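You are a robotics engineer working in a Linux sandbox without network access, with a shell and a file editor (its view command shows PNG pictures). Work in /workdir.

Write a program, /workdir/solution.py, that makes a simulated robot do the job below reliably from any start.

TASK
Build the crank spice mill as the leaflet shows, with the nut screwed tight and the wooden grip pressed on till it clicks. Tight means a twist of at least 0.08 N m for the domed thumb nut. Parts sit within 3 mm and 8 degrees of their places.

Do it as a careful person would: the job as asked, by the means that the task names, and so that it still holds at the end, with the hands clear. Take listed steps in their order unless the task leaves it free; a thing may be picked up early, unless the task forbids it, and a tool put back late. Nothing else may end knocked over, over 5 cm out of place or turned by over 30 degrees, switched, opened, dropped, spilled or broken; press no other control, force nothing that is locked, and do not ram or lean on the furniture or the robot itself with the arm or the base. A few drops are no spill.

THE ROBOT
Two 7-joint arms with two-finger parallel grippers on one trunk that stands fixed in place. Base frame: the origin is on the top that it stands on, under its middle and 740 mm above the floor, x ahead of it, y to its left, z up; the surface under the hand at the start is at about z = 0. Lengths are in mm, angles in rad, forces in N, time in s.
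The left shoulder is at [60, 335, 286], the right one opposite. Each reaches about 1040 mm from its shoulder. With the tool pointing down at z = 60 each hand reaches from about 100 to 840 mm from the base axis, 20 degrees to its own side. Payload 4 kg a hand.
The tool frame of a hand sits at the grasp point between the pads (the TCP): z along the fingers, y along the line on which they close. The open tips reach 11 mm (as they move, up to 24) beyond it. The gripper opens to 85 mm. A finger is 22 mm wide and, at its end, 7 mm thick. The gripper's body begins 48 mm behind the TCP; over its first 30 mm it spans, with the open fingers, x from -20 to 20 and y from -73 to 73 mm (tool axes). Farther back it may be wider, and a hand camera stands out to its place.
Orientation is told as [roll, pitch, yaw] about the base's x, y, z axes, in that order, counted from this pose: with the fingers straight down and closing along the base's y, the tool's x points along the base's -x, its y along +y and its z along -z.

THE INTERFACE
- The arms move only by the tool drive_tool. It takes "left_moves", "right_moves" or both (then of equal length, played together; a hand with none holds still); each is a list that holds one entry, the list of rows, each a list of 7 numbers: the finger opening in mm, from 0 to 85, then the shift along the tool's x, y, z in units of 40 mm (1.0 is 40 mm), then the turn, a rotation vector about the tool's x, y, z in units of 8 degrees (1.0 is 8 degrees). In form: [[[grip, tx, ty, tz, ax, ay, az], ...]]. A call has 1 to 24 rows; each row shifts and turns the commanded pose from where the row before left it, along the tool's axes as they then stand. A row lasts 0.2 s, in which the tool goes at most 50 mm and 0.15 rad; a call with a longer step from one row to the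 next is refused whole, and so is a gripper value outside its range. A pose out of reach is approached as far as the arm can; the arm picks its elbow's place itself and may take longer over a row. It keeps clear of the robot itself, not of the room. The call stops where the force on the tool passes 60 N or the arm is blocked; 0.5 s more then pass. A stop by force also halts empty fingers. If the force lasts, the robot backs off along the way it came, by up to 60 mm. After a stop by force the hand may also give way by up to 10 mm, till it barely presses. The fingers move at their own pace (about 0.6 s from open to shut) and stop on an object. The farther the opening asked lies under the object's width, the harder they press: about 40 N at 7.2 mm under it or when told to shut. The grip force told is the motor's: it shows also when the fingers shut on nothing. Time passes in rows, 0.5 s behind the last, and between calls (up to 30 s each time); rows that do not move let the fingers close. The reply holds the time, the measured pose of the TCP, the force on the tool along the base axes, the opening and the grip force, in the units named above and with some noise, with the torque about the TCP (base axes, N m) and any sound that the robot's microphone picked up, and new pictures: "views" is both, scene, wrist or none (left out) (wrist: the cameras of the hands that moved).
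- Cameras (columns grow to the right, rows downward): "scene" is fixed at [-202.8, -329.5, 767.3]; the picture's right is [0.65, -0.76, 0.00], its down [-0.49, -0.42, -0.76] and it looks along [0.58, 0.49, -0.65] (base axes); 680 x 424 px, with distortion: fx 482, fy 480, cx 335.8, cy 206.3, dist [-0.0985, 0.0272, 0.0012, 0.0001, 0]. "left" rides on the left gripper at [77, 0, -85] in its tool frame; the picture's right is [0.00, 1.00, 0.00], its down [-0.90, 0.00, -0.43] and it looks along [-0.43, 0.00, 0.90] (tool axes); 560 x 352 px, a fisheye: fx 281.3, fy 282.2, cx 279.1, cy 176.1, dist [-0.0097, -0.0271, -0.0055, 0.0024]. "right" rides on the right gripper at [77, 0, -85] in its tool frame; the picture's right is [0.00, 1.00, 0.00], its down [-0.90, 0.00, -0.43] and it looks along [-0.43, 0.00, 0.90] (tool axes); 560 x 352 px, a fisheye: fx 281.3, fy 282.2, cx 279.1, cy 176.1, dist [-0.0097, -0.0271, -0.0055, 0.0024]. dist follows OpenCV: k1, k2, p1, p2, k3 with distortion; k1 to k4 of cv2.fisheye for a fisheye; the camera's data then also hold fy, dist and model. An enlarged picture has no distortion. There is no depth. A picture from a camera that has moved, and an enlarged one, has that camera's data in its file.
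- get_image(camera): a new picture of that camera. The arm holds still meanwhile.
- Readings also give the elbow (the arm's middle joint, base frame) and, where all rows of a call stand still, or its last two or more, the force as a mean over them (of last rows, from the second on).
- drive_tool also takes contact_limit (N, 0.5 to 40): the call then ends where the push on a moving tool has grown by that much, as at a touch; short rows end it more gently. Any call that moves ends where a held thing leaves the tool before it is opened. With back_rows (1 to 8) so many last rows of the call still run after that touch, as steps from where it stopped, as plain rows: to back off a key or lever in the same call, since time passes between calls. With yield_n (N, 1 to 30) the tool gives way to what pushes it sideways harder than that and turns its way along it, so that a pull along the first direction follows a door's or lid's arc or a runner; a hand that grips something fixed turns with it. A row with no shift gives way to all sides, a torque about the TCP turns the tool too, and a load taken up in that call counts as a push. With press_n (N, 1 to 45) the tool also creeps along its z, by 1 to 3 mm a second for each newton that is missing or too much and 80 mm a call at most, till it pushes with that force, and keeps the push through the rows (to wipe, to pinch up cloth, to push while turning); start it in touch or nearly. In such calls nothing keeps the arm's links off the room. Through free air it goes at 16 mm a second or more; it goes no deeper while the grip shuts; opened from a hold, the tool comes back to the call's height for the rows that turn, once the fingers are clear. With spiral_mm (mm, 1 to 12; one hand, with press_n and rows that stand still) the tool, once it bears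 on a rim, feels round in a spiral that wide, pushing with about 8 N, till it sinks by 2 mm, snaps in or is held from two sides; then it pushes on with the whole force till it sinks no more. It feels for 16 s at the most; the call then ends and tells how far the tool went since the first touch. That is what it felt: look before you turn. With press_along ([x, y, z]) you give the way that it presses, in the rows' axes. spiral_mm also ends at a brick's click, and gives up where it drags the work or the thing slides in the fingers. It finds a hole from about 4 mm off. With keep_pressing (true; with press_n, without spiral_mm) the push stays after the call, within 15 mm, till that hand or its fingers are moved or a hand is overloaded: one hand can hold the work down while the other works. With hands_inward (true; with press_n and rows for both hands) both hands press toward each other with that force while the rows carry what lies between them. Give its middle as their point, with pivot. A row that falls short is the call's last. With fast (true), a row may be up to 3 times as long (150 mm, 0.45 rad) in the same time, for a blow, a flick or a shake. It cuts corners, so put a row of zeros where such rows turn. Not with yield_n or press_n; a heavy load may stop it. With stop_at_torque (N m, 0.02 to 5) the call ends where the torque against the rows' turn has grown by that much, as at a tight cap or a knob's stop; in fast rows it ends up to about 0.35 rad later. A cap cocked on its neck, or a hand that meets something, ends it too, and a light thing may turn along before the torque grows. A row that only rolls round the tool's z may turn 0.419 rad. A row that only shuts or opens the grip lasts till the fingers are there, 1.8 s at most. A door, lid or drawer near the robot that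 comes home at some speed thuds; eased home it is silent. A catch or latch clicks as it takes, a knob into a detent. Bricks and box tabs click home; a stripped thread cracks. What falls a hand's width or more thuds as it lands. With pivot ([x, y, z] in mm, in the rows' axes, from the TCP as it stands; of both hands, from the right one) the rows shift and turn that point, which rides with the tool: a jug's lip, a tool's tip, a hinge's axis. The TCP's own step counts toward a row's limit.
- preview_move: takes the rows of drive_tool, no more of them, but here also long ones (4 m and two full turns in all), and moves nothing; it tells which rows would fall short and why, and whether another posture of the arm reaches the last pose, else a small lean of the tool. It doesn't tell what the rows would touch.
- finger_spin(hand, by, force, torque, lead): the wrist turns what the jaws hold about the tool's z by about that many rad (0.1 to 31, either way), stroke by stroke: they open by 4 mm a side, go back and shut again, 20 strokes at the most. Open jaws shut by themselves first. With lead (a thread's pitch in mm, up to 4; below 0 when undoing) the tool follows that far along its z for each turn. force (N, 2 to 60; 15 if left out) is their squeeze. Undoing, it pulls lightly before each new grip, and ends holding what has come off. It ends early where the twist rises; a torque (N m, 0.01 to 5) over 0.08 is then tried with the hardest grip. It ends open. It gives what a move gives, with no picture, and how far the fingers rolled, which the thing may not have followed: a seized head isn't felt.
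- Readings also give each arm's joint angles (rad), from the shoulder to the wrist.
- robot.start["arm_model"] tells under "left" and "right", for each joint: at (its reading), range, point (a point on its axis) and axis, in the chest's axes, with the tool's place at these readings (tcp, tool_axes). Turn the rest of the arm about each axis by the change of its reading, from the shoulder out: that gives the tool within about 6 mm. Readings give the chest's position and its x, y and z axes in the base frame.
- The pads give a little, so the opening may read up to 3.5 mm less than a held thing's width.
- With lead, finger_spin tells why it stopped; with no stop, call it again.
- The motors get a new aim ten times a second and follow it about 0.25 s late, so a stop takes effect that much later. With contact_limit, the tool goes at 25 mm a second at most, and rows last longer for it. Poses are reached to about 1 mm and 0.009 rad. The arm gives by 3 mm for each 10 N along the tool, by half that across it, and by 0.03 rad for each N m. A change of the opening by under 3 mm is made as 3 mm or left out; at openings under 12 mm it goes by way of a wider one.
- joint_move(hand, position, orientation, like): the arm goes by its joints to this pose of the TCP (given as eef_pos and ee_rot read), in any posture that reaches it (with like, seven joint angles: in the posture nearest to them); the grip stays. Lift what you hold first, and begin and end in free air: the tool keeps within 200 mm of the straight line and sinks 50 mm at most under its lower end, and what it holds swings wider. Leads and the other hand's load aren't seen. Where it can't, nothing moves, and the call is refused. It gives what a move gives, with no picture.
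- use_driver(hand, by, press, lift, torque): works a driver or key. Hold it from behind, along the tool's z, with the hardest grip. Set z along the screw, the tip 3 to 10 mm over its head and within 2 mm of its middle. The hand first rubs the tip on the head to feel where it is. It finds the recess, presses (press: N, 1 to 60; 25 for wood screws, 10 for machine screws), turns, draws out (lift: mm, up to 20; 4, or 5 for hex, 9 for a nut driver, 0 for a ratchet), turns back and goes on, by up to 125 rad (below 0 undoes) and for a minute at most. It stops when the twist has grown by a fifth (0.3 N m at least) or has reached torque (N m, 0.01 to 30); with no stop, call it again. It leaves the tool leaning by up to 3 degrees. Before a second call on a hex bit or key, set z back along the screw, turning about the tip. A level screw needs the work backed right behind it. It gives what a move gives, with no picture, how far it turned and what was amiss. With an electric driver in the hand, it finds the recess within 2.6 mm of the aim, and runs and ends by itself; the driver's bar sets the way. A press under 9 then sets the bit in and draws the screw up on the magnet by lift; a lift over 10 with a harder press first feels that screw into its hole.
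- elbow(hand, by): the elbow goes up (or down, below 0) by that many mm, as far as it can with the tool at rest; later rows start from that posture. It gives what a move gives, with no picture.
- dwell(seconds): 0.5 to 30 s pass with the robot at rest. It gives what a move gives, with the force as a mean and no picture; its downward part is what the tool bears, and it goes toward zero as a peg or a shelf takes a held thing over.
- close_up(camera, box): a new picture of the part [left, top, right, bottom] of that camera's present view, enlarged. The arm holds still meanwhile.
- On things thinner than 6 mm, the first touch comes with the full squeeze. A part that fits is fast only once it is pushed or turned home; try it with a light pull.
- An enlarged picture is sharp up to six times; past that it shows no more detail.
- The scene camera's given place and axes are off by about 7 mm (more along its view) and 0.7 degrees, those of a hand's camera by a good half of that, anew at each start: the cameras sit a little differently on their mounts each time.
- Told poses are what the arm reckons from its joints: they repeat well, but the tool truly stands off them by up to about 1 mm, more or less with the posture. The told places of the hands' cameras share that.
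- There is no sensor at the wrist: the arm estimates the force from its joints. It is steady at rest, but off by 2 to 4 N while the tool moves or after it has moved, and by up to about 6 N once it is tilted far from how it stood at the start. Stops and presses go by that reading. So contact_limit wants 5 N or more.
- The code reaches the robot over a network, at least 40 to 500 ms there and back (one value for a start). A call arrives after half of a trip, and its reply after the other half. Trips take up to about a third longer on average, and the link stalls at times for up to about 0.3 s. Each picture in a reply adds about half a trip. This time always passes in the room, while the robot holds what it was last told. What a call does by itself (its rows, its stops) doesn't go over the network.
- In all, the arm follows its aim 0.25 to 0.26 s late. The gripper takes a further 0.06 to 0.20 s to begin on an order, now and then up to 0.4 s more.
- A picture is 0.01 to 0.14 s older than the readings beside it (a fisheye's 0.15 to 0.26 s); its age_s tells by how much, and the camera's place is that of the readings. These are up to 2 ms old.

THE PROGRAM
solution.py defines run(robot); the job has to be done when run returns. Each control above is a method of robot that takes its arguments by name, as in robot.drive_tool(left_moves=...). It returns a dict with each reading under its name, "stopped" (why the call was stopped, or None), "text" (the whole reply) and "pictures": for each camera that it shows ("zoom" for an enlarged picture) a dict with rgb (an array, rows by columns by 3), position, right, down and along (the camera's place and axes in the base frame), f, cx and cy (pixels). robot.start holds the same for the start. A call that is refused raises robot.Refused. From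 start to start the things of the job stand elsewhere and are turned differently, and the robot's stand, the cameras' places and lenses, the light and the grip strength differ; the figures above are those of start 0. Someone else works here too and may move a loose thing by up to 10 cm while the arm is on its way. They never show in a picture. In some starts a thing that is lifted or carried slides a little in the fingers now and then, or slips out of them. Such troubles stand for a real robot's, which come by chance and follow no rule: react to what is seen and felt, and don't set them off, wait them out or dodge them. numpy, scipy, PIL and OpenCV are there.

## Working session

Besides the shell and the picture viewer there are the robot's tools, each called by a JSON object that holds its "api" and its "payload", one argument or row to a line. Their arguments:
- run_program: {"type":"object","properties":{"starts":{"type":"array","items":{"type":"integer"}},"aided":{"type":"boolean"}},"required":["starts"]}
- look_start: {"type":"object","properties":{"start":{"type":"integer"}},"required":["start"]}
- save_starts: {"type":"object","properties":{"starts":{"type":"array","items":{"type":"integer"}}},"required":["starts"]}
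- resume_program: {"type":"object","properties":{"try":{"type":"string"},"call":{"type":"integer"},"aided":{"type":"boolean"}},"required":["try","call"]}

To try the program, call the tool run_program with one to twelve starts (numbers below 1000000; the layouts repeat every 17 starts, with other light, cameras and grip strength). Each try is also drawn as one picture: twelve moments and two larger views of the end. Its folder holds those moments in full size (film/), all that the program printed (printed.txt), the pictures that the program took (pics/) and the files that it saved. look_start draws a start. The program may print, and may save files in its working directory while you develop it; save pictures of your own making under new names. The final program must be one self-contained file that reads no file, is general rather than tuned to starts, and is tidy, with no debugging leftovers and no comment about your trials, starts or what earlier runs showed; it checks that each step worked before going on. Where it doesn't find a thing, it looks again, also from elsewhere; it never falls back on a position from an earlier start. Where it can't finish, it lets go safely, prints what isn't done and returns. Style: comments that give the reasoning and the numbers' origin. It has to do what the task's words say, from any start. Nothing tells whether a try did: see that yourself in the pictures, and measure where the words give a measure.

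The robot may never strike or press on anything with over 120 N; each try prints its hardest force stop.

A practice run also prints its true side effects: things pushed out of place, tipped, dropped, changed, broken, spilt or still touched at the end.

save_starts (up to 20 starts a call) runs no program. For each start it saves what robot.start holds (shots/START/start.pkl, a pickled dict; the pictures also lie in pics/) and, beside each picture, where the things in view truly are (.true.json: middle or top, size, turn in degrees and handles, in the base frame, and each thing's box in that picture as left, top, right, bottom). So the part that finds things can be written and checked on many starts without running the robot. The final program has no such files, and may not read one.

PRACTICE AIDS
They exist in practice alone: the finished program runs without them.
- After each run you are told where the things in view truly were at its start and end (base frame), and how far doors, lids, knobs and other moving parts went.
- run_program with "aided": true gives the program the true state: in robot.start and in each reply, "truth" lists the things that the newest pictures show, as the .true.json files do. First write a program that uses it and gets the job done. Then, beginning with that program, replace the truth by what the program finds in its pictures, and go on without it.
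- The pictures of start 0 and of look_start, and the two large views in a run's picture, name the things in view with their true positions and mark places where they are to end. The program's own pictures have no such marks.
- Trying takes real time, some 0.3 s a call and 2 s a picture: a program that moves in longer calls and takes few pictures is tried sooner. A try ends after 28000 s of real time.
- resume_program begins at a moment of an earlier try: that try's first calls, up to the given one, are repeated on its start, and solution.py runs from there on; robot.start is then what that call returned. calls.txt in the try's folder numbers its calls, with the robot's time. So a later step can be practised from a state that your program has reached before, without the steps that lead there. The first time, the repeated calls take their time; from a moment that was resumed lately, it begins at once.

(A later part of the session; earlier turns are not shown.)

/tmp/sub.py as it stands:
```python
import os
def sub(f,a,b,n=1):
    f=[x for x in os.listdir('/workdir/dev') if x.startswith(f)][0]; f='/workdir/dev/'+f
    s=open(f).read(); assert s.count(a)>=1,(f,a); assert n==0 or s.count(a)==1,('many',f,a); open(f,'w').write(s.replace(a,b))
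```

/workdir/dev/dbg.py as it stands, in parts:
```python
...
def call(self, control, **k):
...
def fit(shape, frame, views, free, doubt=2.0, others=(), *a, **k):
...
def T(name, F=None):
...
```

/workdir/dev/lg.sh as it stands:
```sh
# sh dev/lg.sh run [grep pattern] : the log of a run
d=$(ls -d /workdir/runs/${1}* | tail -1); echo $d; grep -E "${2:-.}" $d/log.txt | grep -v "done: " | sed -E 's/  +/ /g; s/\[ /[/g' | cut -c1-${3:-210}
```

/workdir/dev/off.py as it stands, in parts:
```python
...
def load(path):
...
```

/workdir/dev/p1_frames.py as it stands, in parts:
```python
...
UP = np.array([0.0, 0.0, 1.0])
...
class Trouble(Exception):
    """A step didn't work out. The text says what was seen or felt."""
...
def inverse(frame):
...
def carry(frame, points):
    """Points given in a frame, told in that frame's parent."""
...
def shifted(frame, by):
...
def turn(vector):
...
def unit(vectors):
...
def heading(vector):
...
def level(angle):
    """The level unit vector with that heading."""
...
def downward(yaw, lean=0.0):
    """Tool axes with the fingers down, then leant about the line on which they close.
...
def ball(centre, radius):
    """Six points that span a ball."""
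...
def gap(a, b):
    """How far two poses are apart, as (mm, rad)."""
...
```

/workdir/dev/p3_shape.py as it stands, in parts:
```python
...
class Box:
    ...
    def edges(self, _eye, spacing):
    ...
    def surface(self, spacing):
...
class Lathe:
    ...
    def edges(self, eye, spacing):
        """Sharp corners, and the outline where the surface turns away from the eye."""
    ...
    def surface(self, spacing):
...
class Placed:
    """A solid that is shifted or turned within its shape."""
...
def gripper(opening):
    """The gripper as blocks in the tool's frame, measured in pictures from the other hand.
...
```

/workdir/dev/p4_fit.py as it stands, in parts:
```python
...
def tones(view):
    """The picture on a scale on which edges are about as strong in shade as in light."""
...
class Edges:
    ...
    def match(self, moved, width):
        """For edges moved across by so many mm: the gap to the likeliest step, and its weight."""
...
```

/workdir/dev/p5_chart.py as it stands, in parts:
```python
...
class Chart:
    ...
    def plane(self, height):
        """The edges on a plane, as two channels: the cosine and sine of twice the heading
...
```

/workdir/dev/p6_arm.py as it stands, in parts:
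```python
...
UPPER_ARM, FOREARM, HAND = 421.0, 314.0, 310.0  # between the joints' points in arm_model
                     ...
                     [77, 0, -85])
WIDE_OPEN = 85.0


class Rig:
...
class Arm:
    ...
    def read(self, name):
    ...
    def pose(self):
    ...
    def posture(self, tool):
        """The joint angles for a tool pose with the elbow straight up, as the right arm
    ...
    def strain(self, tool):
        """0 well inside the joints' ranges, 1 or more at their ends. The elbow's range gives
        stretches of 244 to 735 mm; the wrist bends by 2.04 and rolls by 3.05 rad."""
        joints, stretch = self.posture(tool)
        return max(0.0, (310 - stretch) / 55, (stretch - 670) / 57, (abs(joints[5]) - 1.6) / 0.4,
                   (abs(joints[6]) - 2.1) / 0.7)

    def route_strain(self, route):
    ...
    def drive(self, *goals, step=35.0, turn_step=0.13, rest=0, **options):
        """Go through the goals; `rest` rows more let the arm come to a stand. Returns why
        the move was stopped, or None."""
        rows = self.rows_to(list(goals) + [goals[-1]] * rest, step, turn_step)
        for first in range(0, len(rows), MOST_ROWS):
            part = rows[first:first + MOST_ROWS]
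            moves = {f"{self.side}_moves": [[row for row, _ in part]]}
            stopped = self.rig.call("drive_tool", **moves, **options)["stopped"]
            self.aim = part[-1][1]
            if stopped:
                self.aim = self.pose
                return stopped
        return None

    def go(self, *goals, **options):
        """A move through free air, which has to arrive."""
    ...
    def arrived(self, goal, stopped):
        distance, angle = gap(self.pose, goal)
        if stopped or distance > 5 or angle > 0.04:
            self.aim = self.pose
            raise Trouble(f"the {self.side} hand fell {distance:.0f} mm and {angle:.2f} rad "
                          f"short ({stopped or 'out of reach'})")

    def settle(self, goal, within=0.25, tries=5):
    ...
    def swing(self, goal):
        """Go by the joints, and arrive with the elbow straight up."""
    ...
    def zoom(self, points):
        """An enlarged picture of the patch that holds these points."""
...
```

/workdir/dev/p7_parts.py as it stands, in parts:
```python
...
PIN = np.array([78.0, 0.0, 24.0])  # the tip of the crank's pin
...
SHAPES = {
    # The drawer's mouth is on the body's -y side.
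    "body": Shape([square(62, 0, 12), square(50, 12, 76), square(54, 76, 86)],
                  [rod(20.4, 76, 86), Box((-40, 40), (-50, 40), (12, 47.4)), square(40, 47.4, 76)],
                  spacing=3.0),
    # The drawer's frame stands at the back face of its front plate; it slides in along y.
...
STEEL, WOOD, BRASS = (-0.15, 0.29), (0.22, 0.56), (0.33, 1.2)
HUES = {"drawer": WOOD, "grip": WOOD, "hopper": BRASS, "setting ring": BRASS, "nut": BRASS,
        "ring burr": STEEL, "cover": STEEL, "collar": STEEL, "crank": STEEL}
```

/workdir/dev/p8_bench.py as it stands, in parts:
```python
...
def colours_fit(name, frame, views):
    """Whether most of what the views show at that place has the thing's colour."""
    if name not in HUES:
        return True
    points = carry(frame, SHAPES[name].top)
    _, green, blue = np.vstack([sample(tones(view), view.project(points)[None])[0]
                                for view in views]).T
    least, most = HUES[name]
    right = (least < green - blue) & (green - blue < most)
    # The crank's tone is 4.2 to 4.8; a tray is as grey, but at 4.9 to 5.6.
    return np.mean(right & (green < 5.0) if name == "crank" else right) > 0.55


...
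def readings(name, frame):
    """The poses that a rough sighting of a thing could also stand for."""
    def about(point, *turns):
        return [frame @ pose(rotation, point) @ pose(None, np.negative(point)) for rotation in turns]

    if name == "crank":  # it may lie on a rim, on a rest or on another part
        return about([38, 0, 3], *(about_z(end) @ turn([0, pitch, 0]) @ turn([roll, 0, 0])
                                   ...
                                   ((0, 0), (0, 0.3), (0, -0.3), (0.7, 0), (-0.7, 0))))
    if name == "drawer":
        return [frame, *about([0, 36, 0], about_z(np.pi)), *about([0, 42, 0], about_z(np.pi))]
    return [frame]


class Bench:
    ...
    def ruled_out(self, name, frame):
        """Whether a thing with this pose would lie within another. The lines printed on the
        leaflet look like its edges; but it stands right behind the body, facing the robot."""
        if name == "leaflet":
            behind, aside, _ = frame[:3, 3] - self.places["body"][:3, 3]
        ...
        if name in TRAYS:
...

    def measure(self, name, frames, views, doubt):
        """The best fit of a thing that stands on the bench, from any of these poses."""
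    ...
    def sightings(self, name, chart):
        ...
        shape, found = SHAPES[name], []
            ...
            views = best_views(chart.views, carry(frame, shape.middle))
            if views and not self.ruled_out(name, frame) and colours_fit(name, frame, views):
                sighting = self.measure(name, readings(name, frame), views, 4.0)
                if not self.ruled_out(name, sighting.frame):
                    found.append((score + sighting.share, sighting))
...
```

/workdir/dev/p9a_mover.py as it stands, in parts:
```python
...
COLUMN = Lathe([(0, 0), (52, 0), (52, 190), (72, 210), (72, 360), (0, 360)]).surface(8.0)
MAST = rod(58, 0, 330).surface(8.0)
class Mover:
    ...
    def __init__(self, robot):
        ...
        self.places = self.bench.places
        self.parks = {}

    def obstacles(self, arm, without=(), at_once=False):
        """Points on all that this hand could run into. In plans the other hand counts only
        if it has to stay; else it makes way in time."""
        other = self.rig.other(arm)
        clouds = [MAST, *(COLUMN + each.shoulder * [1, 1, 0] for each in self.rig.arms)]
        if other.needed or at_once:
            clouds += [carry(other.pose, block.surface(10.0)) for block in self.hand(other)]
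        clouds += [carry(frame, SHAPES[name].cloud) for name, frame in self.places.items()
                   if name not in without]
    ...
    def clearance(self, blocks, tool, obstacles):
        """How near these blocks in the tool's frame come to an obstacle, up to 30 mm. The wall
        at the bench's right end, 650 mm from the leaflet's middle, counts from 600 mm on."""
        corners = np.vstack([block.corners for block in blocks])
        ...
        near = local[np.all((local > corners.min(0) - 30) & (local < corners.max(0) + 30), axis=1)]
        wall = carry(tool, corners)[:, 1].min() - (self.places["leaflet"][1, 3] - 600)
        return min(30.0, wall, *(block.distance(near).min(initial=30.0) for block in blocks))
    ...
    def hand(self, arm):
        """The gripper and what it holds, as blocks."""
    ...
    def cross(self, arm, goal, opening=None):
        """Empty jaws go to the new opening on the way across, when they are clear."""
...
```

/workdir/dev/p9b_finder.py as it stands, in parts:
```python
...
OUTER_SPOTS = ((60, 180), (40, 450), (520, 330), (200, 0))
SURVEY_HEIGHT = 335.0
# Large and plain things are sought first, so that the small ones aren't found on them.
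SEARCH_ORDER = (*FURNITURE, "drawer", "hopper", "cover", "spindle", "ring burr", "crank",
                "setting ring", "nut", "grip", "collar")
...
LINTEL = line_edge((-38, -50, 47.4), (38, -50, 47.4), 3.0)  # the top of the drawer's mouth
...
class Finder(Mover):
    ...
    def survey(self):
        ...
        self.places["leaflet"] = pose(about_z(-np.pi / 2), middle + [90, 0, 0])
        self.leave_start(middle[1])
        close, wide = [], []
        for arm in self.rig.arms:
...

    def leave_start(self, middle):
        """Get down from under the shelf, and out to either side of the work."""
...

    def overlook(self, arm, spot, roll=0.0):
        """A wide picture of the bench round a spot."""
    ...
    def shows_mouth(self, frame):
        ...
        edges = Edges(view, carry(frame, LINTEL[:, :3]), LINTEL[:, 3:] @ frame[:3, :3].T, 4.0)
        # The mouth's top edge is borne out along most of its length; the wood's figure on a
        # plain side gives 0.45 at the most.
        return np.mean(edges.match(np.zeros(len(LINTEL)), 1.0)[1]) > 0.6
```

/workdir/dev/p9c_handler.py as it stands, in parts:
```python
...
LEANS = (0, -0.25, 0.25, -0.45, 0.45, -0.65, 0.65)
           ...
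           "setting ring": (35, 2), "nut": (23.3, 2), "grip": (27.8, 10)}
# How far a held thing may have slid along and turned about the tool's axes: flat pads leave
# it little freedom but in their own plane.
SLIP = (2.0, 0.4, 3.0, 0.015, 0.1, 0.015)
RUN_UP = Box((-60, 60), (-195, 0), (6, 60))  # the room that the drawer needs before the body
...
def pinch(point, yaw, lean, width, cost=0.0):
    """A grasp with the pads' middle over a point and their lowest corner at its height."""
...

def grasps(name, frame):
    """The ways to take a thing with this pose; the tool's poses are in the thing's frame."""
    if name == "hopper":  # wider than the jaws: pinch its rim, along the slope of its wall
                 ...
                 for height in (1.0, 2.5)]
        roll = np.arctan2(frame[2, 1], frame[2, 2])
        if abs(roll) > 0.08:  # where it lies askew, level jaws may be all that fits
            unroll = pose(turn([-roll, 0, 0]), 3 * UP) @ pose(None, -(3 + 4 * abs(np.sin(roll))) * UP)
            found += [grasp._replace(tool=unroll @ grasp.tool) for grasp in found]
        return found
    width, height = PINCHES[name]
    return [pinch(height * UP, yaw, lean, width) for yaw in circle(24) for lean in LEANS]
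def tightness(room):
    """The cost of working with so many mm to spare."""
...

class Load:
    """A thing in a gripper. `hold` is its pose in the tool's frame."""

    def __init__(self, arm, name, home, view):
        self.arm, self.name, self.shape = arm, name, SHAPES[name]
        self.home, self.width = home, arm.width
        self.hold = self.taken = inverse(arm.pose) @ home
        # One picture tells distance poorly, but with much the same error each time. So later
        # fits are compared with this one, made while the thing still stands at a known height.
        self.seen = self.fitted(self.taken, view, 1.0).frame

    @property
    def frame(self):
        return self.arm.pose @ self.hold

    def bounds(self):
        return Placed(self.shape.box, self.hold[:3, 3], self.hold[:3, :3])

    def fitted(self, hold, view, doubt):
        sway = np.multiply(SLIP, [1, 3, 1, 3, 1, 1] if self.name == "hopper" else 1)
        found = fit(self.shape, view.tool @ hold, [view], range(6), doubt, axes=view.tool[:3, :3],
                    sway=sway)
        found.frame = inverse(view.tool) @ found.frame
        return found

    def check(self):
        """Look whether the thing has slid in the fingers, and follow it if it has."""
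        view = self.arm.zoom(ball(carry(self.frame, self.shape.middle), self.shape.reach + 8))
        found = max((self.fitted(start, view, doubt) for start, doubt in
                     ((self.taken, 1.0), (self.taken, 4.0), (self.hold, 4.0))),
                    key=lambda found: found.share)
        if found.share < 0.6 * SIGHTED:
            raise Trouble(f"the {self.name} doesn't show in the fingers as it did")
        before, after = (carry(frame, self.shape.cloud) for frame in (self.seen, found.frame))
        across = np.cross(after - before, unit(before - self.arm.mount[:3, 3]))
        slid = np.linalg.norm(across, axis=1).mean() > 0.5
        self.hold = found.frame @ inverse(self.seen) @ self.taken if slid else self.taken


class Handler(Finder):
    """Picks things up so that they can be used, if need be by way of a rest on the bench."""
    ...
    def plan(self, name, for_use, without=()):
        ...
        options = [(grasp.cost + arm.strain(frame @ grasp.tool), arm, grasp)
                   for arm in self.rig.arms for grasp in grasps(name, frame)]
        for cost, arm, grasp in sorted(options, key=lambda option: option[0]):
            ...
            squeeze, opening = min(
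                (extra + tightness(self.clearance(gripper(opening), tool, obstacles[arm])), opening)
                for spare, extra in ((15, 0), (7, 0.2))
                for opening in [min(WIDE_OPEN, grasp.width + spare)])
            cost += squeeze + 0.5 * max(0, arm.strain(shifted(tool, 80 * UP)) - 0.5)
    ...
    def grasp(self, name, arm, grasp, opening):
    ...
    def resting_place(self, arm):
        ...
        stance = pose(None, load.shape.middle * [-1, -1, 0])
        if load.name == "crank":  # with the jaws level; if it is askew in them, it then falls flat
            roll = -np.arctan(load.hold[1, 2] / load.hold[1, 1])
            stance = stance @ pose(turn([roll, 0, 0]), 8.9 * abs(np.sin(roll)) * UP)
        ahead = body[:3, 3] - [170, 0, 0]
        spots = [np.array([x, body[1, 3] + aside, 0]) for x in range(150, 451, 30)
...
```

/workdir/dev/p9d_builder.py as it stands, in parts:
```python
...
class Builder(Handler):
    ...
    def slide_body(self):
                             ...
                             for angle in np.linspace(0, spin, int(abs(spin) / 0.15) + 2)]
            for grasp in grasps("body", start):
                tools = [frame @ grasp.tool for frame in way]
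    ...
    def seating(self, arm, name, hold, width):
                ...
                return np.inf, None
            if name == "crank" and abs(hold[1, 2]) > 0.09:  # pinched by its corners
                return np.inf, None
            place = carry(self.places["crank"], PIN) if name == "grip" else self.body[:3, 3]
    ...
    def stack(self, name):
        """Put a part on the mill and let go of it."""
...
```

```bash
cd /workdir; cat dev/layouts.py; cat dev/off.py; cat /tmp/t7.py; grep -h "SHORT" runs/027*/log.txt | cut -c1-620 | head -8; grep -h "SLID" runs/027*/log.txt | cut -c1-200 | head -40
```

```text
import json,glob,numpy as np,cv2,pickle
def truths(s):
    T={}
    for f in glob.glob(f'/workdir/shots/{s}/pics/*.true.json'):
        for t in json.load(open(f))['things']: T[t['name']]=t
    return T
if __name__=='__main__':
    ims=[]
    for s in range(17):
        T=truths(s); k=.3; im=np.full((230,400,3),255,np.uint8)
        P=lambda x,y:(int(210-y*k),int(215-x*k))
        for y in(335,-335): cv2.circle(im,P(60,y),int(250*k),(200,200,255),1); cv2.circle(im,P(60,y),4,(0,0,255),-1)
        cv2.circle(im,P(0,0),5,(0,0,0),-1)
        for n,t in T.items():
            c=t['centre']; a=np.radians(t['yaw']); R=np.array([[np.cos(a),-np.sin(a)],[np.sin(a),np.cos(a)]])
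            q=np.array([[1,1],[1,-1],[-1,-1],[-1,1]])*np.array(t['size'][:2])/2@R.T+c[:2]
            col={'crank arm':(0,0,255),'crank grip':(0,140,255),'ring burr':(255,0,0),'mill body':(0,60,120)}.get(n,(90,90,90))
            cv2.polylines(im,[np.array([P(*p) for p in q])],True,col,1)
            if n in('mill body','grounds drawer'): cv2.line(im,P(*c[:2]),P(*(c[:2]+R@[0,-80])),(0,160,0),1)
            if n=='crank arm': cv2.circle(im,P(*(c[:2]+R@[39,0])),2,col,-1)
        cv2.putText(im,str(s),(4,16),0,.6,(0,0,0),1); cv2.rectangle(im,(0,0),(399,229),(0,0,0),1); ims.append(im)
        print(s,len(T),'leaflet',T['leaflet']['centre'],T['leaflet']['yaw'],'body',T['mill body']['centre'][:2],T['mill body']['yaw'],'tilts',{n:t['tilt'] for n,t in T.items() if t['tilt']>2 and n!='leaflet'},'crank',T.get('crank arm',{}).get('foot_top_z'))
    ims+=[np.full_like(ims[0],255)]*3
    cv2.imwrite('/tmp/a.png',np.vstack([np.hstack(ims[i:i+4]) for i in range(0,20,4)]))
"""offline helpers"""
import sys,pickle,os,time,glob,json,types
sys.path.insert(0,'/workdir/dev')
from mont import mont
for _f in sorted(glob.glob('/workdir/dev/p[0-9]*_*.py')): exec(compile(open(_f).read(),_f,'exec'))
np.set_printoptions(suppress=True,precision=2,linewidth=200)
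class FakeArm:
    def __init__(s,side): s.side=side; s.mount=NOMINAL_MOUNT.copy()
def thaw(d,arms):
    rgb=cv2.imdecode(np.frombuffer(d['png'],np.uint8),1); t=d['told']
    pic=dict(rgb=rgb,f=d['focal'][0],fy=d['focal'][1],cx=d['centre'][0],cy=d['centre'][1],model=d['lens'],dist=d['dist'],right=t[:3,0],down=t[:3,1],along=t[:3,2],position=t[:3,3])
    a=arms.get(d['side'])
    if a: a.pose=d['tool']; a.width=d['opening']
    v=View(pic,a); v.tag=d['tag']; v.side=d['side']; v.used_mount=d['mount']; return v
def load(path):
    arms={s:FakeArm(s) for s in('left','right')}
    return [thaw(d,arms) for d in pickle.load(open(path,'rb'))],arms
def overlay(v,shape,frame,others=(),gamma=.7,im=None,col=(0,255,0)):
    if im is None: im=np.uint8(255*(v.rgb[:,:,::-1]/255.)**gamma).copy()
    p,d=visible_edges(shape,frame,v,others)
    for q in v.project(p): cv2.circle(im,tuple(np.int32(q*16)),14,col,-1,cv2.LINE_AA,4)
    return im
def section(v,frame,rr,zz,s=12,gamma=.7,step=5):
    """picture warped onto the plane through the frame's z axis that faces the camera (or a given heading)"""
    e=carry(inverse(frame),v.camera[:3,3]); side=level(heading(e)+np.pi/2)
    return plane(v,frame,np.zeros(3),side,UP,(-rr,rr),zz,s,gamma,step)
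def plane(v,frame,o,a,b,ar,br,s=12,gamma=.7,step=5):
    A,B=np.meshgrid(np.arange(ar[0],ar[1],1/s),np.arange(br[1],br[0],-1/s))
    im=sample(v.rgb,v.project(carry(frame,np.array(o)+A[...,None]*np.array(a)+B[...,None]*np.array(b))))[:,:,::-1]
    im=np.uint8(255*(im/255.)**gamma).copy()
    for x in range(int(np.ceil(ar[0]/step)*step),int(ar[1]),step):
        c=int(round((x-ar[0])*s)); im[::3,c]=(0,255,0) if x%(2*step) else (255,255,0)
        if x%(2*step)==0: cv2.putText(im,str(x),(c+2,12),0,.42,(0,0,255),1)
    for y in range(int(np.ceil(br[0]/step)*step),int(br[1]),step):
        r=min(im.shape[0]-1,int(round((br[1]-y)*s))); im[r,::3]=(0,255,0) if y%(2*step) else (255,255,0)
        if y%(2*step)==0: cv2.putText(im,str(y),(2,r-2),0,.42,(0,0,255),1)
    return im
def hcat(ims):
    h=max(i.shape[0] for i in ims); return np.hstack([np.pad(i,((0,h-i.shape[0]),(0,4),(0,0))) for i in ims])
def vcat(ims):
    w=max(i.shape[1] for i in ims); return np.vstack([np.pad(i,((0,4),(0,w-i.shape[1]),(0,0))) for i in ims])
def desc(F): return f"{F[:3,3]} {np.degrees(Rotation.from_matrix(F[:3,:3]).as_euler('xyz'))}"
def load2(run):
    V,arms=load(sorted(glob.glob(f'/workdir/runs/{run}*'))[-1]+'/D.pkl')
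    for v in V:
        if v.arm: v.arm.mount=v.used_mount
    return V,arms
NAMES={'body':'mill body','drawer':'grounds drawer','ring burr':'ring burr','spindle':'burr spindle','hopper':'brass hopper','cover':'hopper cover','collar':'spacer collar','setting ring':'setting ring','crank':'crank arm','nut':'domed thumb nut','grip':'crank grip','burr tray':'burr tray','crank tray':'crank tray','leaflet':'leaflet'}
def true_frame(name,t):
    R=about_z(np.radians(t['yaw'])); sh=SHAPES[name]
    return pose(R,np.array(t['centre'])-R@sh.middle)
def survey_data(s):
    d=glob.glob(f'/workdir/runs/0[12]*_start{s}')[0]; V,arms=load(d+'/D.pkl'); T=pickle.load(open(d+'/T.pkl','rb'))
    from layouts import truths
    T={**{k:v for k,v in truths(s%17).items()},**T}
    return V,arms,{n:T[k] for n,k in NAMES.items()}
def calibrated(s):
    V,arms,T=survey_data(s); M=pickle.load(open('/workdir/dev/M.pkl','rb'))[s]
    for k,a in arms.items(): a.mount=M[k]
    return V,arms,T
exec(open('/workdir/dev/off.py').read())
from layouts import truths
def data(d):
    s=int(d.split('start')[-1]); D=pickle.load(open(d+'/D.pkl','rb')); arms={k:FakeArm(k) for k in('left','right')}
    st=pickle.load(open(d+'/state1.pkl','rb'))
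    V=[thaw(r,arms) for r in D[:32] if r['lens']]
    for k,a in arms.items(): a.mount=st['arms'][k]['mount']
    T=truths(s%17); return s,V,{n:T[k] for n,k in NAMES.items() if k in T},st['places']['body']
if __name__=='__main__':
  for d in sorted(glob.glob(f'/workdir/runs/{sys.argv[1]}*'))[int(sys.argv[2])::2]:
    s,V,T,body=data(d); by=body[1,3]; t0=time.time()
    ch=Chart(V,(-50,by-440),(720,by+480)); out=[]; B=Bench(); B.places['body']=body
    for n in SEARCH_ORDER:
        sh=SHAPES[n]; G=B.sightings(n,ch)
        if not G: out.append(n+' NONE'); continue
        dd=[np.linalg.norm((carry(g.frame,sh.middle)-T[n]['centre'])[:2]) if n!='leaflet' else abs(g.frame[1,3]-T[n]['centre'][1]) for g in G]
        dy=np.degrees(wrap(heading(G[0].frame[:3,0])-np.radians(T[n]['yaw']),PERIODS[n])) if n in PERIODS else 0
        bad=max([G[k].share for k in range(len(G)) if dd[k]>min(30,sh.reach*.5+5)]+[0])
        if dd[0]>3.5 or abs(dy)>4 or bad>G[0].share-.12 or G[0].share<.38 or n in('crank',): out.append(f"{n[:7]} {G[0].share:.2f}/{bad:.2f}"+(f" OFF {dd[0]:.0f} {dy:.0f}" if dd[0]>3.5 or abs(dy)>4 else ''))
        if G[0].share>SIGHTED: B.places[n]=G[0].frame
    print(s,f'{time.time()-t0:.0f}s',' | '.join(out),flush=True)
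[486 v105 1055s] SHORT left [-1.2  1.   0.4  1.  -0.4  1.2 -0. ] model [-1.3  1.   0.   1.  -0.   1.2 -0.2] goal [ 207.7 -285.6   91.2][180.   0. -90.] [-1.3  1.   0.   1.   0.   1.2 -0.2] time: 1055.1 | left joints allow a turn about the tool's z of: [3.316, -3.665]
[510 v109 1094s] SHORT left [-1.3  1.1  0.2  0.7 -0.2  1.4  1.4] model [-1.4  1.1  0.   0.7 -0.   1.3  1.4] goal [ 334.3 -178.4  245.2][-180.    -0.1  -24.2] [-1.1  0.7  0.   1.1 -0.   1.4  0.7] time: 1094.4 | left hand out of reach, approached as far as the arm can: row 1 (row 1: the arm would meet the other arm; short by 4.0 mm and 0.0 rad) | left joints allow a turn about the tool's z of: [2.793, -1.745]
[512 v109 1098s] SHORT left [-0.9  0.9  0.3  1.3 -0.3  1.   0.9] model [-1.1  0.8  0.   1.3  0.   1.   0.6] goal [ 334.2 -178.1  250. ][180.   -0.1 -24.2] [-1.1  0.7  0.   1.  -0.   1.4  0.7] time: 1097.8 | left joints allow a turn about the tool's z of: [4.363, -2.967]
[3 v0 9s] SHORT left [-0.3  0.  -0.7  1.7 -0.2  1.3 -1. ] model [ 0.3  0.   0.   1.6 -0.3  1.3 -0.9] goal [400.  669.8 250. ][180.   0.  45.] [0.8 0.5 0.  1.5 0.  1.2 0. ] time: 9.1 | the left wrist leant on something, up to 43 N | hardest press of base, trunk or arm so far: 40 N | stops so far: 1 | stopped (left hand): the arm was blocked (hand on something outside); the commanded pose is now the measured one
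[676 v155 1347s] SHORT right [ 1.   0.6 -0.2  1.6  0.1  1.1 -0.1] model [ 1.1  0.6  0.   1.6 -0.   1.1 -0. ] goal [249.2  75.9 133. ][180.    8.3  62. ] [ 1.1  0.6  0.   1.6 -0.   1.1 -0. ] time: 1346.8 | right joints allow a turn about the tool's z of: [3.84, -4.014] | hardest press of base, trunk or arm so far: 40 N | stops so far: 1
[188 v56 366s] SHORT right [ 1.4  1.1  0.5  0.3 -0.4  1.7 -1.4] model [ 1.3  1.1  0.   0.3 -0.   1.7 -1.5] goal [221.  334.6 105.7][180.    0.   -7.5] [ 1.3  1.1  0.   0.7 -0.   1.4 -1.5] time: 366.5 | right hand out of reach, approached as far as the arm can: row 14 (row 14: the arm would meet the other arm; short by 29.0 mm and 0.0 rad) | right joints allow a turn about the tool's z of: [1.571, -1.222]
[190 v56 371s] SHORT right [ 1.4  1.1  0.8  0.2 -0.7  1.8 -1.4] model [ 1.3  1.1  0.   0.2  0.   1.8 -1.5] goal [221.  334.6 105.7][180.    0.   -7.5] [ 1.3  1.1  0.   0.7 -0.   1.4 -1.5] time: 371.4 | right hand out of reach, approached as far as the arm can: row 3 (row 3: the arm would meet the other arm; short by 10.0 mm and 0.0 rad) | right joints allow a turn about the tool's z of: [1.745, -4.363]
[192 v56 376s] SHORT right [ 1.5  1.1  0.8  0.4 -0.7  1.8 -1.3] model [ 1.3  1.1  0.   0.4 -0.   1.7 -1.5] goal [221.  334.6 105.7][180.    0.   -7.5] [ 1.3  1.1  0.   0.7 -0.   1.4 -1.5] time: 376.3 | right hand out of reach, approached as far as the arm can: row 4 (row 4: the arm would meet the other arm; short by 23.0 mm and 0.0 rad) | right joints allow a turn about the tool's z of: [0.349, 0.0]
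[472 v104 849s] check nut 0.66 SLID [ 0.   0.2 -6.2][-0.2  0.4  0. ]  TRUE d[1.  0.2 1.2] yaw 60 tilt 0
[152 v52 337s] check drawer 0.37 SLID [-0.4 -3.6 -3. ][-4.4 -0.1  0.3]  TRUE d[  0.   -0.3 -11.3] yaw -89 tilt 0
[286 v79 631s] check ring burr 0.66 SLID [ 0.2  0.4 -0.6][-0.2 -0.6  0. ]  TRUE d[0.8 0.7 0.3] yaw -90 tilt 1
[325 v86 690s] check spindle 0.49 SLID [ 0.5 -0.1 -3.4][ 0.1 -0.2 -0.3]  TRUE d[ 0.   0.5 -0.8] yaw -15 tilt 0
[238 v64 454s] check hopper 0.65 SLID [-1.5  1.5 -1.2][1.2 1.2 0. ]  TRUE d[-0.5  0.   0.5] yaw 180 tilt 2
[254 v69 479s] check hopper 0.67 SLID [-0.1 -0.5  0.8][-0.7  0.3  0.2]  TRUE d[-0.6  0.1 -0.4] yaw 117 tilt 1
[363 v87 650s] check setting ring 0.73 SLID [ 0.1  0.1 -4.7][0.1 0.1 0. ]  TRUE d[ 0.5 -0.2  0.4] yaw -105 tilt 0
[516 v110 1104s] check grip 0.56 SLID [-1.6  0.3  5.5][0.6 2.  0. ]  TRUE d[ 0.3 -1.   0.5] yaw 149 tilt 5
[169 v56 352s] check drawer 0.42 SLID [-0.4 -0.   0.8][-0.3  0.7 -0.2]  TRUE d[ 0.1  0.4 -6. ] yaw -179 tilt 3
[198 v61 400s] check drawer 0.59 SLID [ 0.3 -0.1  0.6][ 1.  -0.5 -0.2]  TRUE d[ 0.6  0.2 -1.5] yaw -89 tilt 0
[279 v74 558s] check ring burr 0.69 SLID [ 0.2 -2.4 -0.1][-7.3 -1.1 -0.1]  TRUE d[-1.6  1.4 -0.3] yaw -105 tilt 7
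[258 v70 544s] check hopper 0.68 SLID [ 1.4  1.1 -1.1][ 0.9 -1.   0. ]  TRUE d[-0.4 -0.9  0.5] yaw -89 tilt 1
[415 v95 841s] check crank 0.66 SLID [-0.4  0.5 -2. ][ 1.   0.3 -0.7]  TRUE d[ 0.7  0.1 -0.1] yaw 83 tilt 1
[458 v103 918s] check nut 0.7 SLID [-0.  -0.1  0.5][-5.  -0.5  0. ]  TRUE d[-1. -1. -1.] yaw -152 tilt 0
```

```bash
cd /workdir; cp -r dev dev_027; cat > /tmp/e1.py <<'EOF'
exec(open('/tmp/sub.py').read())
# ---- A leaflet
sub('p8', '''    if name == "drawer":
        return [frame, *about''', '''    if name == "leaflet":  # its long level edges tell little of where it ends
        return [frame @ pose(None, [aside, 0, 0]) for aside in range(-210, 211, 15)]
    if name == "drawer":
        return [frame, *about''')
sub('p8', '''            if views and not self.ruled_out(name, frame) and colours_fit(name, frame, views):
                sighting = self.measure(name, readings(name, frame), views, 4.0)
''', '''            starts = [start for start in readings(name, frame) if not self.ruled_out(name, start)]
            if views and starts and colours_fit(name, frame, views):
                sighting = self.measure(name, starts, views, 4.0)
''')
sub('p8', '''        """Whether a thing with this pose would lie within another. The lines printed on the
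        leaflet look like its edges; but it stands right behind the body, facing the robot."""
''', '''        """Whether a thing with this pose would lie within another, or be one of the drawings
        on the leaflet. That stands right behind the body and faces the robot."""
''')
sub('p8', '''        points = carry(frame, SHAPES[name].top)
        return any(''', '''        points = carry(frame, SHAPES[name].top)
        if "leaflet" in self.places:
            aside, behind, _ = carry(inverse(self.places["leaflet"]), points.mean(axis=0))
            if abs(aside) < SHAPES["leaflet"].high[0] and behind > 15:
                return True
        return any(''')
# ---- I colours
sub('p8', '''    least, most = HUES[name]
    right = (least < green - blue) & (green - blue < most)
    # The crank's tone is 4.2 to 4.8; a tray is as grey, but at 4.9 to 5.6.
    return np.mean(right & (green < 5.0) if name == "crank" else right) > 0.55
''', '''    (least, most), (darkest, lightest) = HUES[name], SHADES.get(name, (0, 6))
    return np.mean((least < green - blue) & (green - blue < most)
                   & (darkest < green) & (green < lightest)) > 0.55
''')
sub('p7', '''"collar": STEEL, "crank": STEEL}
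''', '''"collar": STEEL, "crank": STEEL}
# Green itself, in tones. The crank measures 4.2 to 4.8, and a tray 4.9 to 5.6. The collar
# measures 4.9 to 5.3, and the spindle's socket, which is of its size, 4.0 to 4.5.
SHADES = {"crank": (0, 5.0), "collar": (4.6, 6)}
''')
# ---- B/C keep-out, parks
sub('p6', '''        stretches of 244 to 735 mm; the wrist bends by 2.04 and rolls by 3.05 rad."""
        joints, stretch = self.posture(tool)
        return max(0.0, (310 - stretch) / 55, (stretch - 670) / 57, (abs(joints[5]) - 1.6) / 0.4,
                   (abs(joints[6]) - 2.1) / 0.7)
''', '''        stretches of 244 to 735 mm; the wrist bends by 2.04 and rolls by 3.05 rad. The space
        round the other shoulder is left to the other arm."""
        joints, stretch = self.posture(tool)
        ends = carry(tool, [0 * UP, -HAND * UP]) - self.shoulder * [1, -1, 1]
        return max(0.0, (310 - stretch) / 55, (stretch - 670) / 57, (abs(joints[5]) - 1.6) / 0.4,
                   (abs(joints[6]) - 2.1) / 0.7, (250 - np.hypot(*ends.T[:2]).min()) / 60)
''')
sub('p9a', '''        self.parks = {}
''', '''        self.middle = 0.0  # the y of the middle of the work
        self.parks = {}
''')
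sub('p9a', '''        """Points on all that this hand could run into. In plans the other hand counts only
        if it has to stay; else it makes way in time."""
        other = self.rig.other(arm)
        clouds = [MAST, *(COLUMN + each.shoulder * [1, 1, 0] for each in self.rig.arms)]
        if other.needed or at_once:
            clouds += [carry(other.pose, block.surface(10.0)) for block in self.hand(other)]
''', '''        """Points on all that this hand could run into. Unless the other hand has to stay
        where it is, plans count on its being parked by then."""
        other = self.rig.other(arm)
        there = other.pose if other.needed or at_once else self.parks[other]
        clouds = [MAST, *(COLUMN + each.shoulder * [1, 1, 0] for each in self.rig.arms)]
        clouds += [carry(there, block.surface(10.0)) for block in self.hand(other)]
''')
sub('p9a', '''        at the bench's right end, 650 mm from the leaflet's middle, counts from 600 mm on."""''',
'''        at the bench's right end is 600 to 700 mm from the middle of the work."""''')
sub('p9a', '''(self.places["leaflet"][1, 3] - 600)''', '''(self.middle - 590)''')
sub('p9b', '''        self.leave_start(middle[1])
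''', '''        if not self.parks:
            self.middle = middle[1]
            self.leave_start()
''')
a=open('/workdir/dev/p9b_finder.py').read()
i,j=a.index('    def leave_start'),a.index('    def overlook')
a=a[:i]+'''    def leave_start(self):
        """Get down from under the shelf, and out to either side of the work. The arms swing
        there folded: then an elbow stays short of the shelf whichever way it goes round."""
        def hanging(arm, bearing, radius):
            return pose(downward(bearing + np.pi), arm.shoulder * [1, 1, 0] + radius * level(bearing)
                        + PARK_HEIGHT * UP)

        for arm in self.rig.arms:
            low = shifted(arm.aim, (PARK_HEIGHT - arm.aim[2, 3]) * UP)
            folded = hanging(arm, heading(low[:3, 3] - arm.shoulder), 290)
            arm.drive(low, pose(low[:3, :3], folded[:3, 3]), rest=1)
        parks = {}
        for arm in self.rig.arms:
            aside = max(np.copysign(230, arm.shoulder[1]), self.middle - 480 - arm.shoulder[1])
            bearing = np.arcsin(min(aside, 230) / 340)
            arm.swing(hanging(arm, bearing, 290))
            parks[arm] = hanging(arm, bearing, 340)
            arm.go(parks[arm], rest=1)
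        self.parks = parks

    def spots(self, arm, pattern):
        side = np.sign(arm.shoulder[1])
        return [np.array([x, self.middle + side * aside, 0]) for x, aside in pattern]

'''+a[j:]
open('/workdir/dev/p9b_finder.py','w').write(a)
sub('p9b','''SURVEY_HEIGHT = 335.0
''','''SURVEY_HEIGHT = 335.0
PARK_HEIGHT = 245.0  # the spindle, the tallest thing near, stands 148 mm high
''')
# ---- G mouth
sub('p9b','''        # The mouth's top edge is borne out along most of its length; the wood's figure on a
        # plain side gives 0.45 at the most.
        return np.mean(edges.match(np.zeros(len(LINTEL)), 1.0)[1]) > 0.6
''','''        # The mouth's top edge is borne out along 0.9 of its length; the wood's figure on a
        # plain side is less straight, and gives 0.4 at the most.
        return max(np.mean(edges.match(np.full(len(LINTEL), offset), 0.4)[1])
                   for offset in np.arange(-2, 2.1, 0.25)) > 0.62
''')
# ---- H
sub('p6','''            stopped = self.rig.call("drive_tool", **moves, **options)["stopped"]
            self.aim = part[-1][1]
''','''            reply = self.rig.call("drive_tool", **moves, **options)
            stopped = reply["stopped"] or (OUT_OF_REACH if OUT_OF_REACH in reply["text"] else None)
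            self.aim = part[-1][1]
''')
sub('p6','''WIDE_OPEN = 85.0
''','''WIDE_OPEN = 85.0
OUT_OF_REACH = "out of reach"  # the words of a reply in which a row fell short
''')
sub('p6','''        distance, angle = gap(self.pose, goal)
        if stopped or distance > 5 or angle > 0.04:
            self.aim = self.pose
            raise Trouble(f"the {self.side} hand fell {distance:.0f} mm and {angle:.2f} rad "
                          f"short ({stopped or 'out of reach'})")
''','''        for _ in range(2):
            distance, angle = gap(self.pose, goal)
            if distance < 5 and angle < 0.04 and stopped in (None, OUT_OF_REACH):
                return
            stopped = stopped or self.drive(goal, rest=3)  # it may only be lagging
        self.aim = self.pose
        raise Trouble(f"the {self.side} hand fell {distance:.0f} mm and {angle:.2f} rad short"
                      f" ({stopped or 'no reason given'})")
''')
EOF
python3 /tmp/e1.py; grep -h "out of reach" runs/027*/calls.txt | head -5; head -c 1200 runs/027_start7/calls.txt; ls runs/027_start7
```

```text
1 2.7 s drive_tool
2 4.2 s drive_tool
3 11.8 s joint_move
4 19.3 s joint_move
5 22.1 s drive_tool
6 24.7 s drive_tool
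7 24.7 s close_up
8 24.8 s get_image
9 29.3 s drive_tool
10 29.3 s close_up
11 29.4 s get_image
12 31.7 s drive_tool
13 31.7 s close_up
14 31.9 s get_image
15 36.3 s drive_tool
16 37.5 s elbow
17 37.5 s close_up
18 37.6 s get_image
19 42.1 s drive_tool
20 43.8 s elbow
21 43.8 s close_up
22 43.9 s get_image
23 46.6 s drive_tool
24 46.6 s close_up
25 46.7 s get_image
26 52.2 s drive_tool
27 53.0 s drive_tool
28 53.0 s get_image
29 56.1 s drive_tool
30 56.2 s get_image
31 60.2 s drive_tool
32 60.3 s get_image
33 63.0 s drive_tool
34 63.0 s get_image
35 64.9 s drive_tool
36 67.7 s drive_tool
37 70.3 s drive_tool
38 71.5 s elbow
39 71.5 s close_up
40 71.6 s get_image
41 76.1 s drive_tool
42 77.2 s elbow
43 77.2 s close_up
44 77.3 s get_image
45 79.6 s drive_tool
46 80.8 s elbow
47 80.8 s close_up
48 80.9 s get_image
49 85.4 s drive_tool
50 85.4 s close_up
51 85.5 s get_image
52 90.0 s drive_tool
53 91.1 s elbow
54 91.1 s close_up
55 91.2 s get_image
56 93.9 s drive_tool
57 95.1 s elbow
58 95.2 s close_up
59 95.3 s get_image
60 99.3 s drive_tool
61 99.4 s get_image
62 102D.pkl
F.pkl
calls.txt
film
film.png
log.txt
pics
printed.txt
solution.py
state0.pkl
state1.pkl
state2.pkl
state3.pkl
state4.pkl
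state5.pkl
```

```bash
cd /workdir; cat > /tmp/e2.py <<'EOF'
exec(open('/tmp/sub.py').read())
sub('p9c','''        roll = np.arctan2(frame[2, 1], frame[2, 2])
        if abs(roll) > 0.08:  # where it lies askew, level jaws may be all that fits
            unroll = pose(turn([-roll, 0, 0]), 3 * UP) @ pose(None, -(3 + 4 * abs(np.sin(roll))) * UP)
            found += [grasp._replace(tool=unroll @ grasp.tool) for grasp in found]
        return found
''','''        # Where it lies along a rim or rolled against one, it can be fetched out by its pin.
        return found + [pinch([PIN[0], 0, height], yaw, lean, 6.0, 0.6 + height / 20)
                        for yaw in (-np.pi / 2, np.pi / 2) for lean in LEANS for height in (7.5, 13)]
''')
sub('p9c','''def grasps(name, frame):
    """The ways to take a thing with this pose; the tool's poses are in the thing's frame."""''',
'''def grasps(name):
    """The ways to take a thing; the tool's poses are in the thing's frame."""''')
sub('p9c','grasps(name, frame)]','grasps(name)]')
sub('p9d','grasps("body", start)','grasps("body")')
sub('p9c','''        if load.name == "crank":  # with the jaws level; if it is askew in them, it then falls flat
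            roll = -np.arctan(load.hold[1, 2] / load.hold[1, 1])
            stance = stance @ pose(turn([roll, 0, 0]), 8.9 * abs(np.sin(roll)) * UP)
''','')
sub('p9d','''            if name == "crank" and abs(hold[1, 2]) > 0.09:  # pinched by its corners
''','''            if name == "crank" and abs(hold[1, 1]) < np.cos(0.09):  # held by its pin, or askew
''')
sub('p9c','''                (extra + tightness(self.clearance(gripper(opening), tool, obstacles[arm])), opening)
                for spare, extra in ((15, 0), (7, 0.2))
''','''                (extra + tightness(self.clearance(gripper(opening) + gripper(grasp.width)[4:],
                                                  tool, obstacles[arm])), opening)
                for spare, extra in ((15, 0), (7, 0.2))
''')
a=open('/workdir/dev/p9c_handler.py').read()
i,j=a.index('class Load:'),a.index('class Handler')
a=a[:i]+'''class Load:
    """A thing in a gripper. `hold` is its pose in the tool's frame."""

    def __init__(self, arm, name, home, view):
        self.arm, self.name, self.shape = arm, name, SHAPES[name]
        self.home, self.width = home, arm.width
        self.hold = self.taken = inverse(arm.pose) @ home
        # One picture tells distance poorly, but with much the same error each time. So later
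        # fits are compared with this one, made while the thing still stands at a known height.
        self.seen = self.fitted(view, 0.0)

    @property
    def frame(self):
        return self.arm.pose @ self.hold

    def bounds(self):
        return Placed(self.shape.box, self.hold[:3, 3], self.hold[:3, :3])

    def fitted(self, view, drop):
        """The fit, in the tool's frame, of the thing after a slide by about `drop` mm."""
        closing = view.tool[:3, 1]
        across = unit(np.cross(closing, UP))
        axes = np.stack([across, closing, np.cross(across, closing)], axis=1)
        sway = np.multiply(SLIP, [1, 3, 1, 3, 1, 1] if self.name == "hopper" else 1)
        found = fit(self.shape, shifted(view.tool @ self.taken, -drop * axes[:, 2]), [view],
                    range(6), 1.5, axes=axes, sway=sway)
        found.frame = inverse(view.tool) @ found.frame
        return found

    def check(self):
        """Look whether the thing has slid in the fingers, and follow it if it has."""
        view = self.arm.zoom(ball(carry(self.frame, self.shape.middle), self.shape.reach + 14))
        found = max((self.fitted(view, drop) for drop in range(-6, 19, 3)),
                    key=lambda found: found.share)
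        if found.share < 0.5 * self.seen.share:
            raise Trouble(f"the {self.name} doesn't show in the fingers as it did")
        before, after = (carry(each.frame, self.shape.cloud) for each in (self.seen, found))
        across = np.cross(after - before, unit(before - self.arm.mount[:3, 3]))
        slid = np.linalg.norm(across, axis=1).mean() > 0.5
        self.hold = found.frame @ inverse(self.seen.frame) @ self.taken if slid else self.taken


'''+a[j:]
open('/workdir/dev/p9c_handler.py','w').write(a)
sub('p9c','''# How far a held thing may have slid along and turned about the tool's axes: flat pads leave
# it little freedom but in their own plane.
SLIP = (2.0, 0.4, 3.0, 0.015, 0.1, 0.015)''','''# How far a held thing may have slid along, and turned about, these axes: the level one in the
# pads' plane, the line on which they close, and the one along which its weight pulls.
SLIP = (1.0, 0.4, 3.0, 0.015, 0.1, 0.015)''')
EOF
python3 /tmp/e2.py; sh dev/lg.sh 027_start12 "check|held|grasp" 200 | head -20; sh dev/lg.sh 027_start5 "check|held|grasp" 200 | head -20
```

```text
/workdir/runs/027_start12
[81 v37 195s] grasp body left cost 0.0 [363.8 266.7 89. ][180. 0. 109.1] open 54 strain 0.01
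[95 v39 219s] held body w 33.2 [0.52] [328.4 252.9 0.4][0. 0.6 18.6] J [-0.4 0.4 -0.3 2.3 0.3 0.5 1.8] TRUE d[-0.1 1. -0.8] yaw 19 tilt 0
[111 v44 254s] grasp drawer left cost 0.45 [249. 424.2 29. ][180. 25.8 5.3] open 85.0 strain 0.0
[127 v46 276s] held drawer w 78.1 [0.59] [205.7 420.2 4.2][0.1 0.1 -84.5] J [0.3 0.7 -0. 2.2 -0.1 0.7 -0.1] TRUE d[-0.7 -0.1 0.3] yaw -84 tilt 0
[130 v47 292s] check drawer 0.5 TRUE d[0.3 0.3 -0. ] yaw -149 tilt 0
[142 v49 319s] grasp drawer right cost 0.0 [143.4 211.1 21.5][180. 0. -59.4] open 85.0 strain 0.51
[149 v51 330s] held drawer w 78.1 [0.58] [136.6 223.2 -0. ][0.2 0.2 -149.5] J [1.5 0.9 0.2 1.5 -0.2 0.8 -2.3] TRUE d[-0.8 -0.4 0.7] yaw -149 tilt 0
[152 v52 337s] check drawer 0.37 SLID [-0.4 -3.6 -3. ][-4.4 -0.1 0.3] TRUE d[0. -0.3 -11.3] yaw -89 tilt 0
[200 v65 443s] grasp drawer right cost 0.0 [251.3 253.8 21.5][180. 0. 1.1] open 85.0 strain 0.0
[213 v67 468s] held drawer w 78.1 [0.51] [237.5 254. 0.6][-0.2 0.3 -89.2] J [1.2 1. -0.1 1.2 0.1 1. -1.3] TRUE d[-0.5 -0.4 0.5] yaw -89 tilt 0
[216 v68 472s] check drawer 0.48 TRUE d[-0.5 0.2 -0. ] yaw -89 tilt 0
[271 v76 601s] grasp ring burr left cost 0.25 [203.6 564. 46.9][180. 14.3 90. ] open 67 strain 0.0
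[282 v78 621s] held ring burr w 51.1 [0.67] [203.7 561.4 4. ][-0.2 0.2 0. ] J [1. 0.6 -0.2 2.2 0.4 0.6 0.1] TRUE d[-0.8 0.8 0.3] yaw 19 tilt 0
[286 v79 631s] check ring burr 0.66 SLID [0.2 0.4 -0.6][-0.2 -0.6 0. ] TRUE d[0.8 0.7 0.3] yaw -90 tilt 1
[305 v83 662s] grasp spindle left cost 0.0 [414.7 440.2 155.6][180. 0. -86.5] open 20.9 strain 0.0
[322 v85 683s] held spindle w 5.9 [0.62] [415.1 440.2 4.2][-0.3 -0.1 3.5] J [0.7 0.4 0.5 2. -0.2 0.8 -1.6] TRUE d[0. -0.1 -0.4] yaw -85 tilt 0
[325 v86 690s] check spindle 0.49 SLID [0.5 -0.1 -3.4][0.1 -0.2 -0.3] TRUE d[0. 0.5 -0.8] yaw -15 tilt 0
[342 v89 722s] grasp hopper left cost 0.0 [380.8 533. 51.2][-161.1 0. 90. ] open 21.7 strain 0.0
[348 v91 732s] held hopper w 6.8 [0.65] [335.8 533.1 4.5][-0.3 0.5 0. ] J [0.4 0.7 -0. 1.8 -0.1 0.9 1.2] TRUE d[-0.5 -0.4 -0.1] yaw -85 tilt 0
/workdir/runs/027_start5
[86 v37 182s] grasp body right cost 0.0 [277.2 226.7 89. ][180. 0. 20.9] open 54 strain 0.0
[99 v39 204s] held body w 33.2 [0.55] [290.1 191.9 0.1][0.1 0.2 111.1] J [1.2 0.9 -0. 1.2 0. 1. -0.8] TRUE d[0.8 -0.1 0.1] yaw -159 tilt 0
[124 v46 266s] grasp body left cost 0.0 [364.3 190. 89. ][180. 0. 89.5] open 54 strain 0.0
[137 v48 286s] held body w 33.2 [0.58] [327.1 188.7 -0.5][-0.8 0.2 -0.4] J [-0.6 0.4 -0.3 2.2 0.2 0.6 1.8] TRUE d[0.3 1.2 -0. ] yaw 0 tilt 0
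[154 v53 321s] grasp drawer left cost 0.65 [209. 379.3 29.4][180. 37.2 0.1] open 85.0 strain 0.0
[165 v55 334s] held drawer w 78.0 [0.6] [165.6 378.9 3.9][-0. -0.8 -89.8] J [0.2 0.8 0. 2.2 -0.1 0.8 -0. ] TRUE d[0.1 0.7 0.2] yaw -90 tilt 0
[169 v56 352s] check drawer 0.42 SLID [-0.4 -0. 0.8][-0.3 0.7 -0.2] TRUE d[0.1 0.4 -6. ] yaw -179 tilt 3
[182 v58 377s] grasp drawer right cost 0.0 [180.6 176.5 21.5][180. 0. 90.7] open 85.0 strain 0.0
[194 v60 391s] held drawer w 78.0 [0.54] [181.6 189.1 -1. ][1. 0.3 -179.2] J [1.3 0.8 -0. 1.6 0. 0.7 0.2] TRUE d[0.2 0.4 0.6] yaw -179 tilt 0
[198 v61 400s] check drawer 0.59 SLID [0.3 -0.1 0.6][1. -0.5 -0.2] TRUE d[0.6 0.2 -1.5] yaw -89 tilt 0
[251 v69 517s] grasp ring burr left cost 0.65 [3.7 479. 43.3][180. 37.2 105. ] open 67 strain 0.0
[260 v71 530s] held ring burr w 50.8 [0.68] [4.8 473.9 -0.5][-0.2 -0.1 -0. ] J [1.7 0.7 -0.3 2.2 0.2 0.9 -0.3] TRUE d[-0.6 -2.4 0.1] yaw 4 tilt 0
[265 v72 541s] check ring burr 0.51 TRUE d[-1.4 1.3 -0.4] yaw -102 tilt 0
[279 v74 558s] check ring burr 0.69 SLID [0.2 -2.4 -0.1][-7.3 -1.1 -0.1] TRUE d[-1.6 1.4 -0.3] yaw -105 tilt 7
[297 v78 584s] grasp spindle left cost 0.0 [376.6 379.5 155.6][-180. 0. -92.] open 20.9 strain 0.0
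[311 v80 600s] held spindle w 6.0 [0.67] [376.8 380. 3.8][-0.1 -0.1 -1.8] J [0.5 0.3 0.4 2.1 -0.1 0.8 -1.6] TRUE d[-0.7 0.7 -0.5] yaw -91 tilt 0
[314 v81 606s] check spindle 0.59 TRUE d[0.3 1. -0.8] yaw -29 tilt 1
[336 v84 641s] grasp hopper left cost 0.0 [338.3 511.1 51.2][-161.1 0. 135. ] open 21.7 strain 0.0
[346 v86 654s] held hopper w 7.2 [0.69] [306. 478.9 4.4][-0.6 -0.3 0.2] J [0.7 0.7 0.1 1.9 -0. 0.9 1.8] TRUE d[-0.6 0.7 0.2] yaw -90 tilt 0
```

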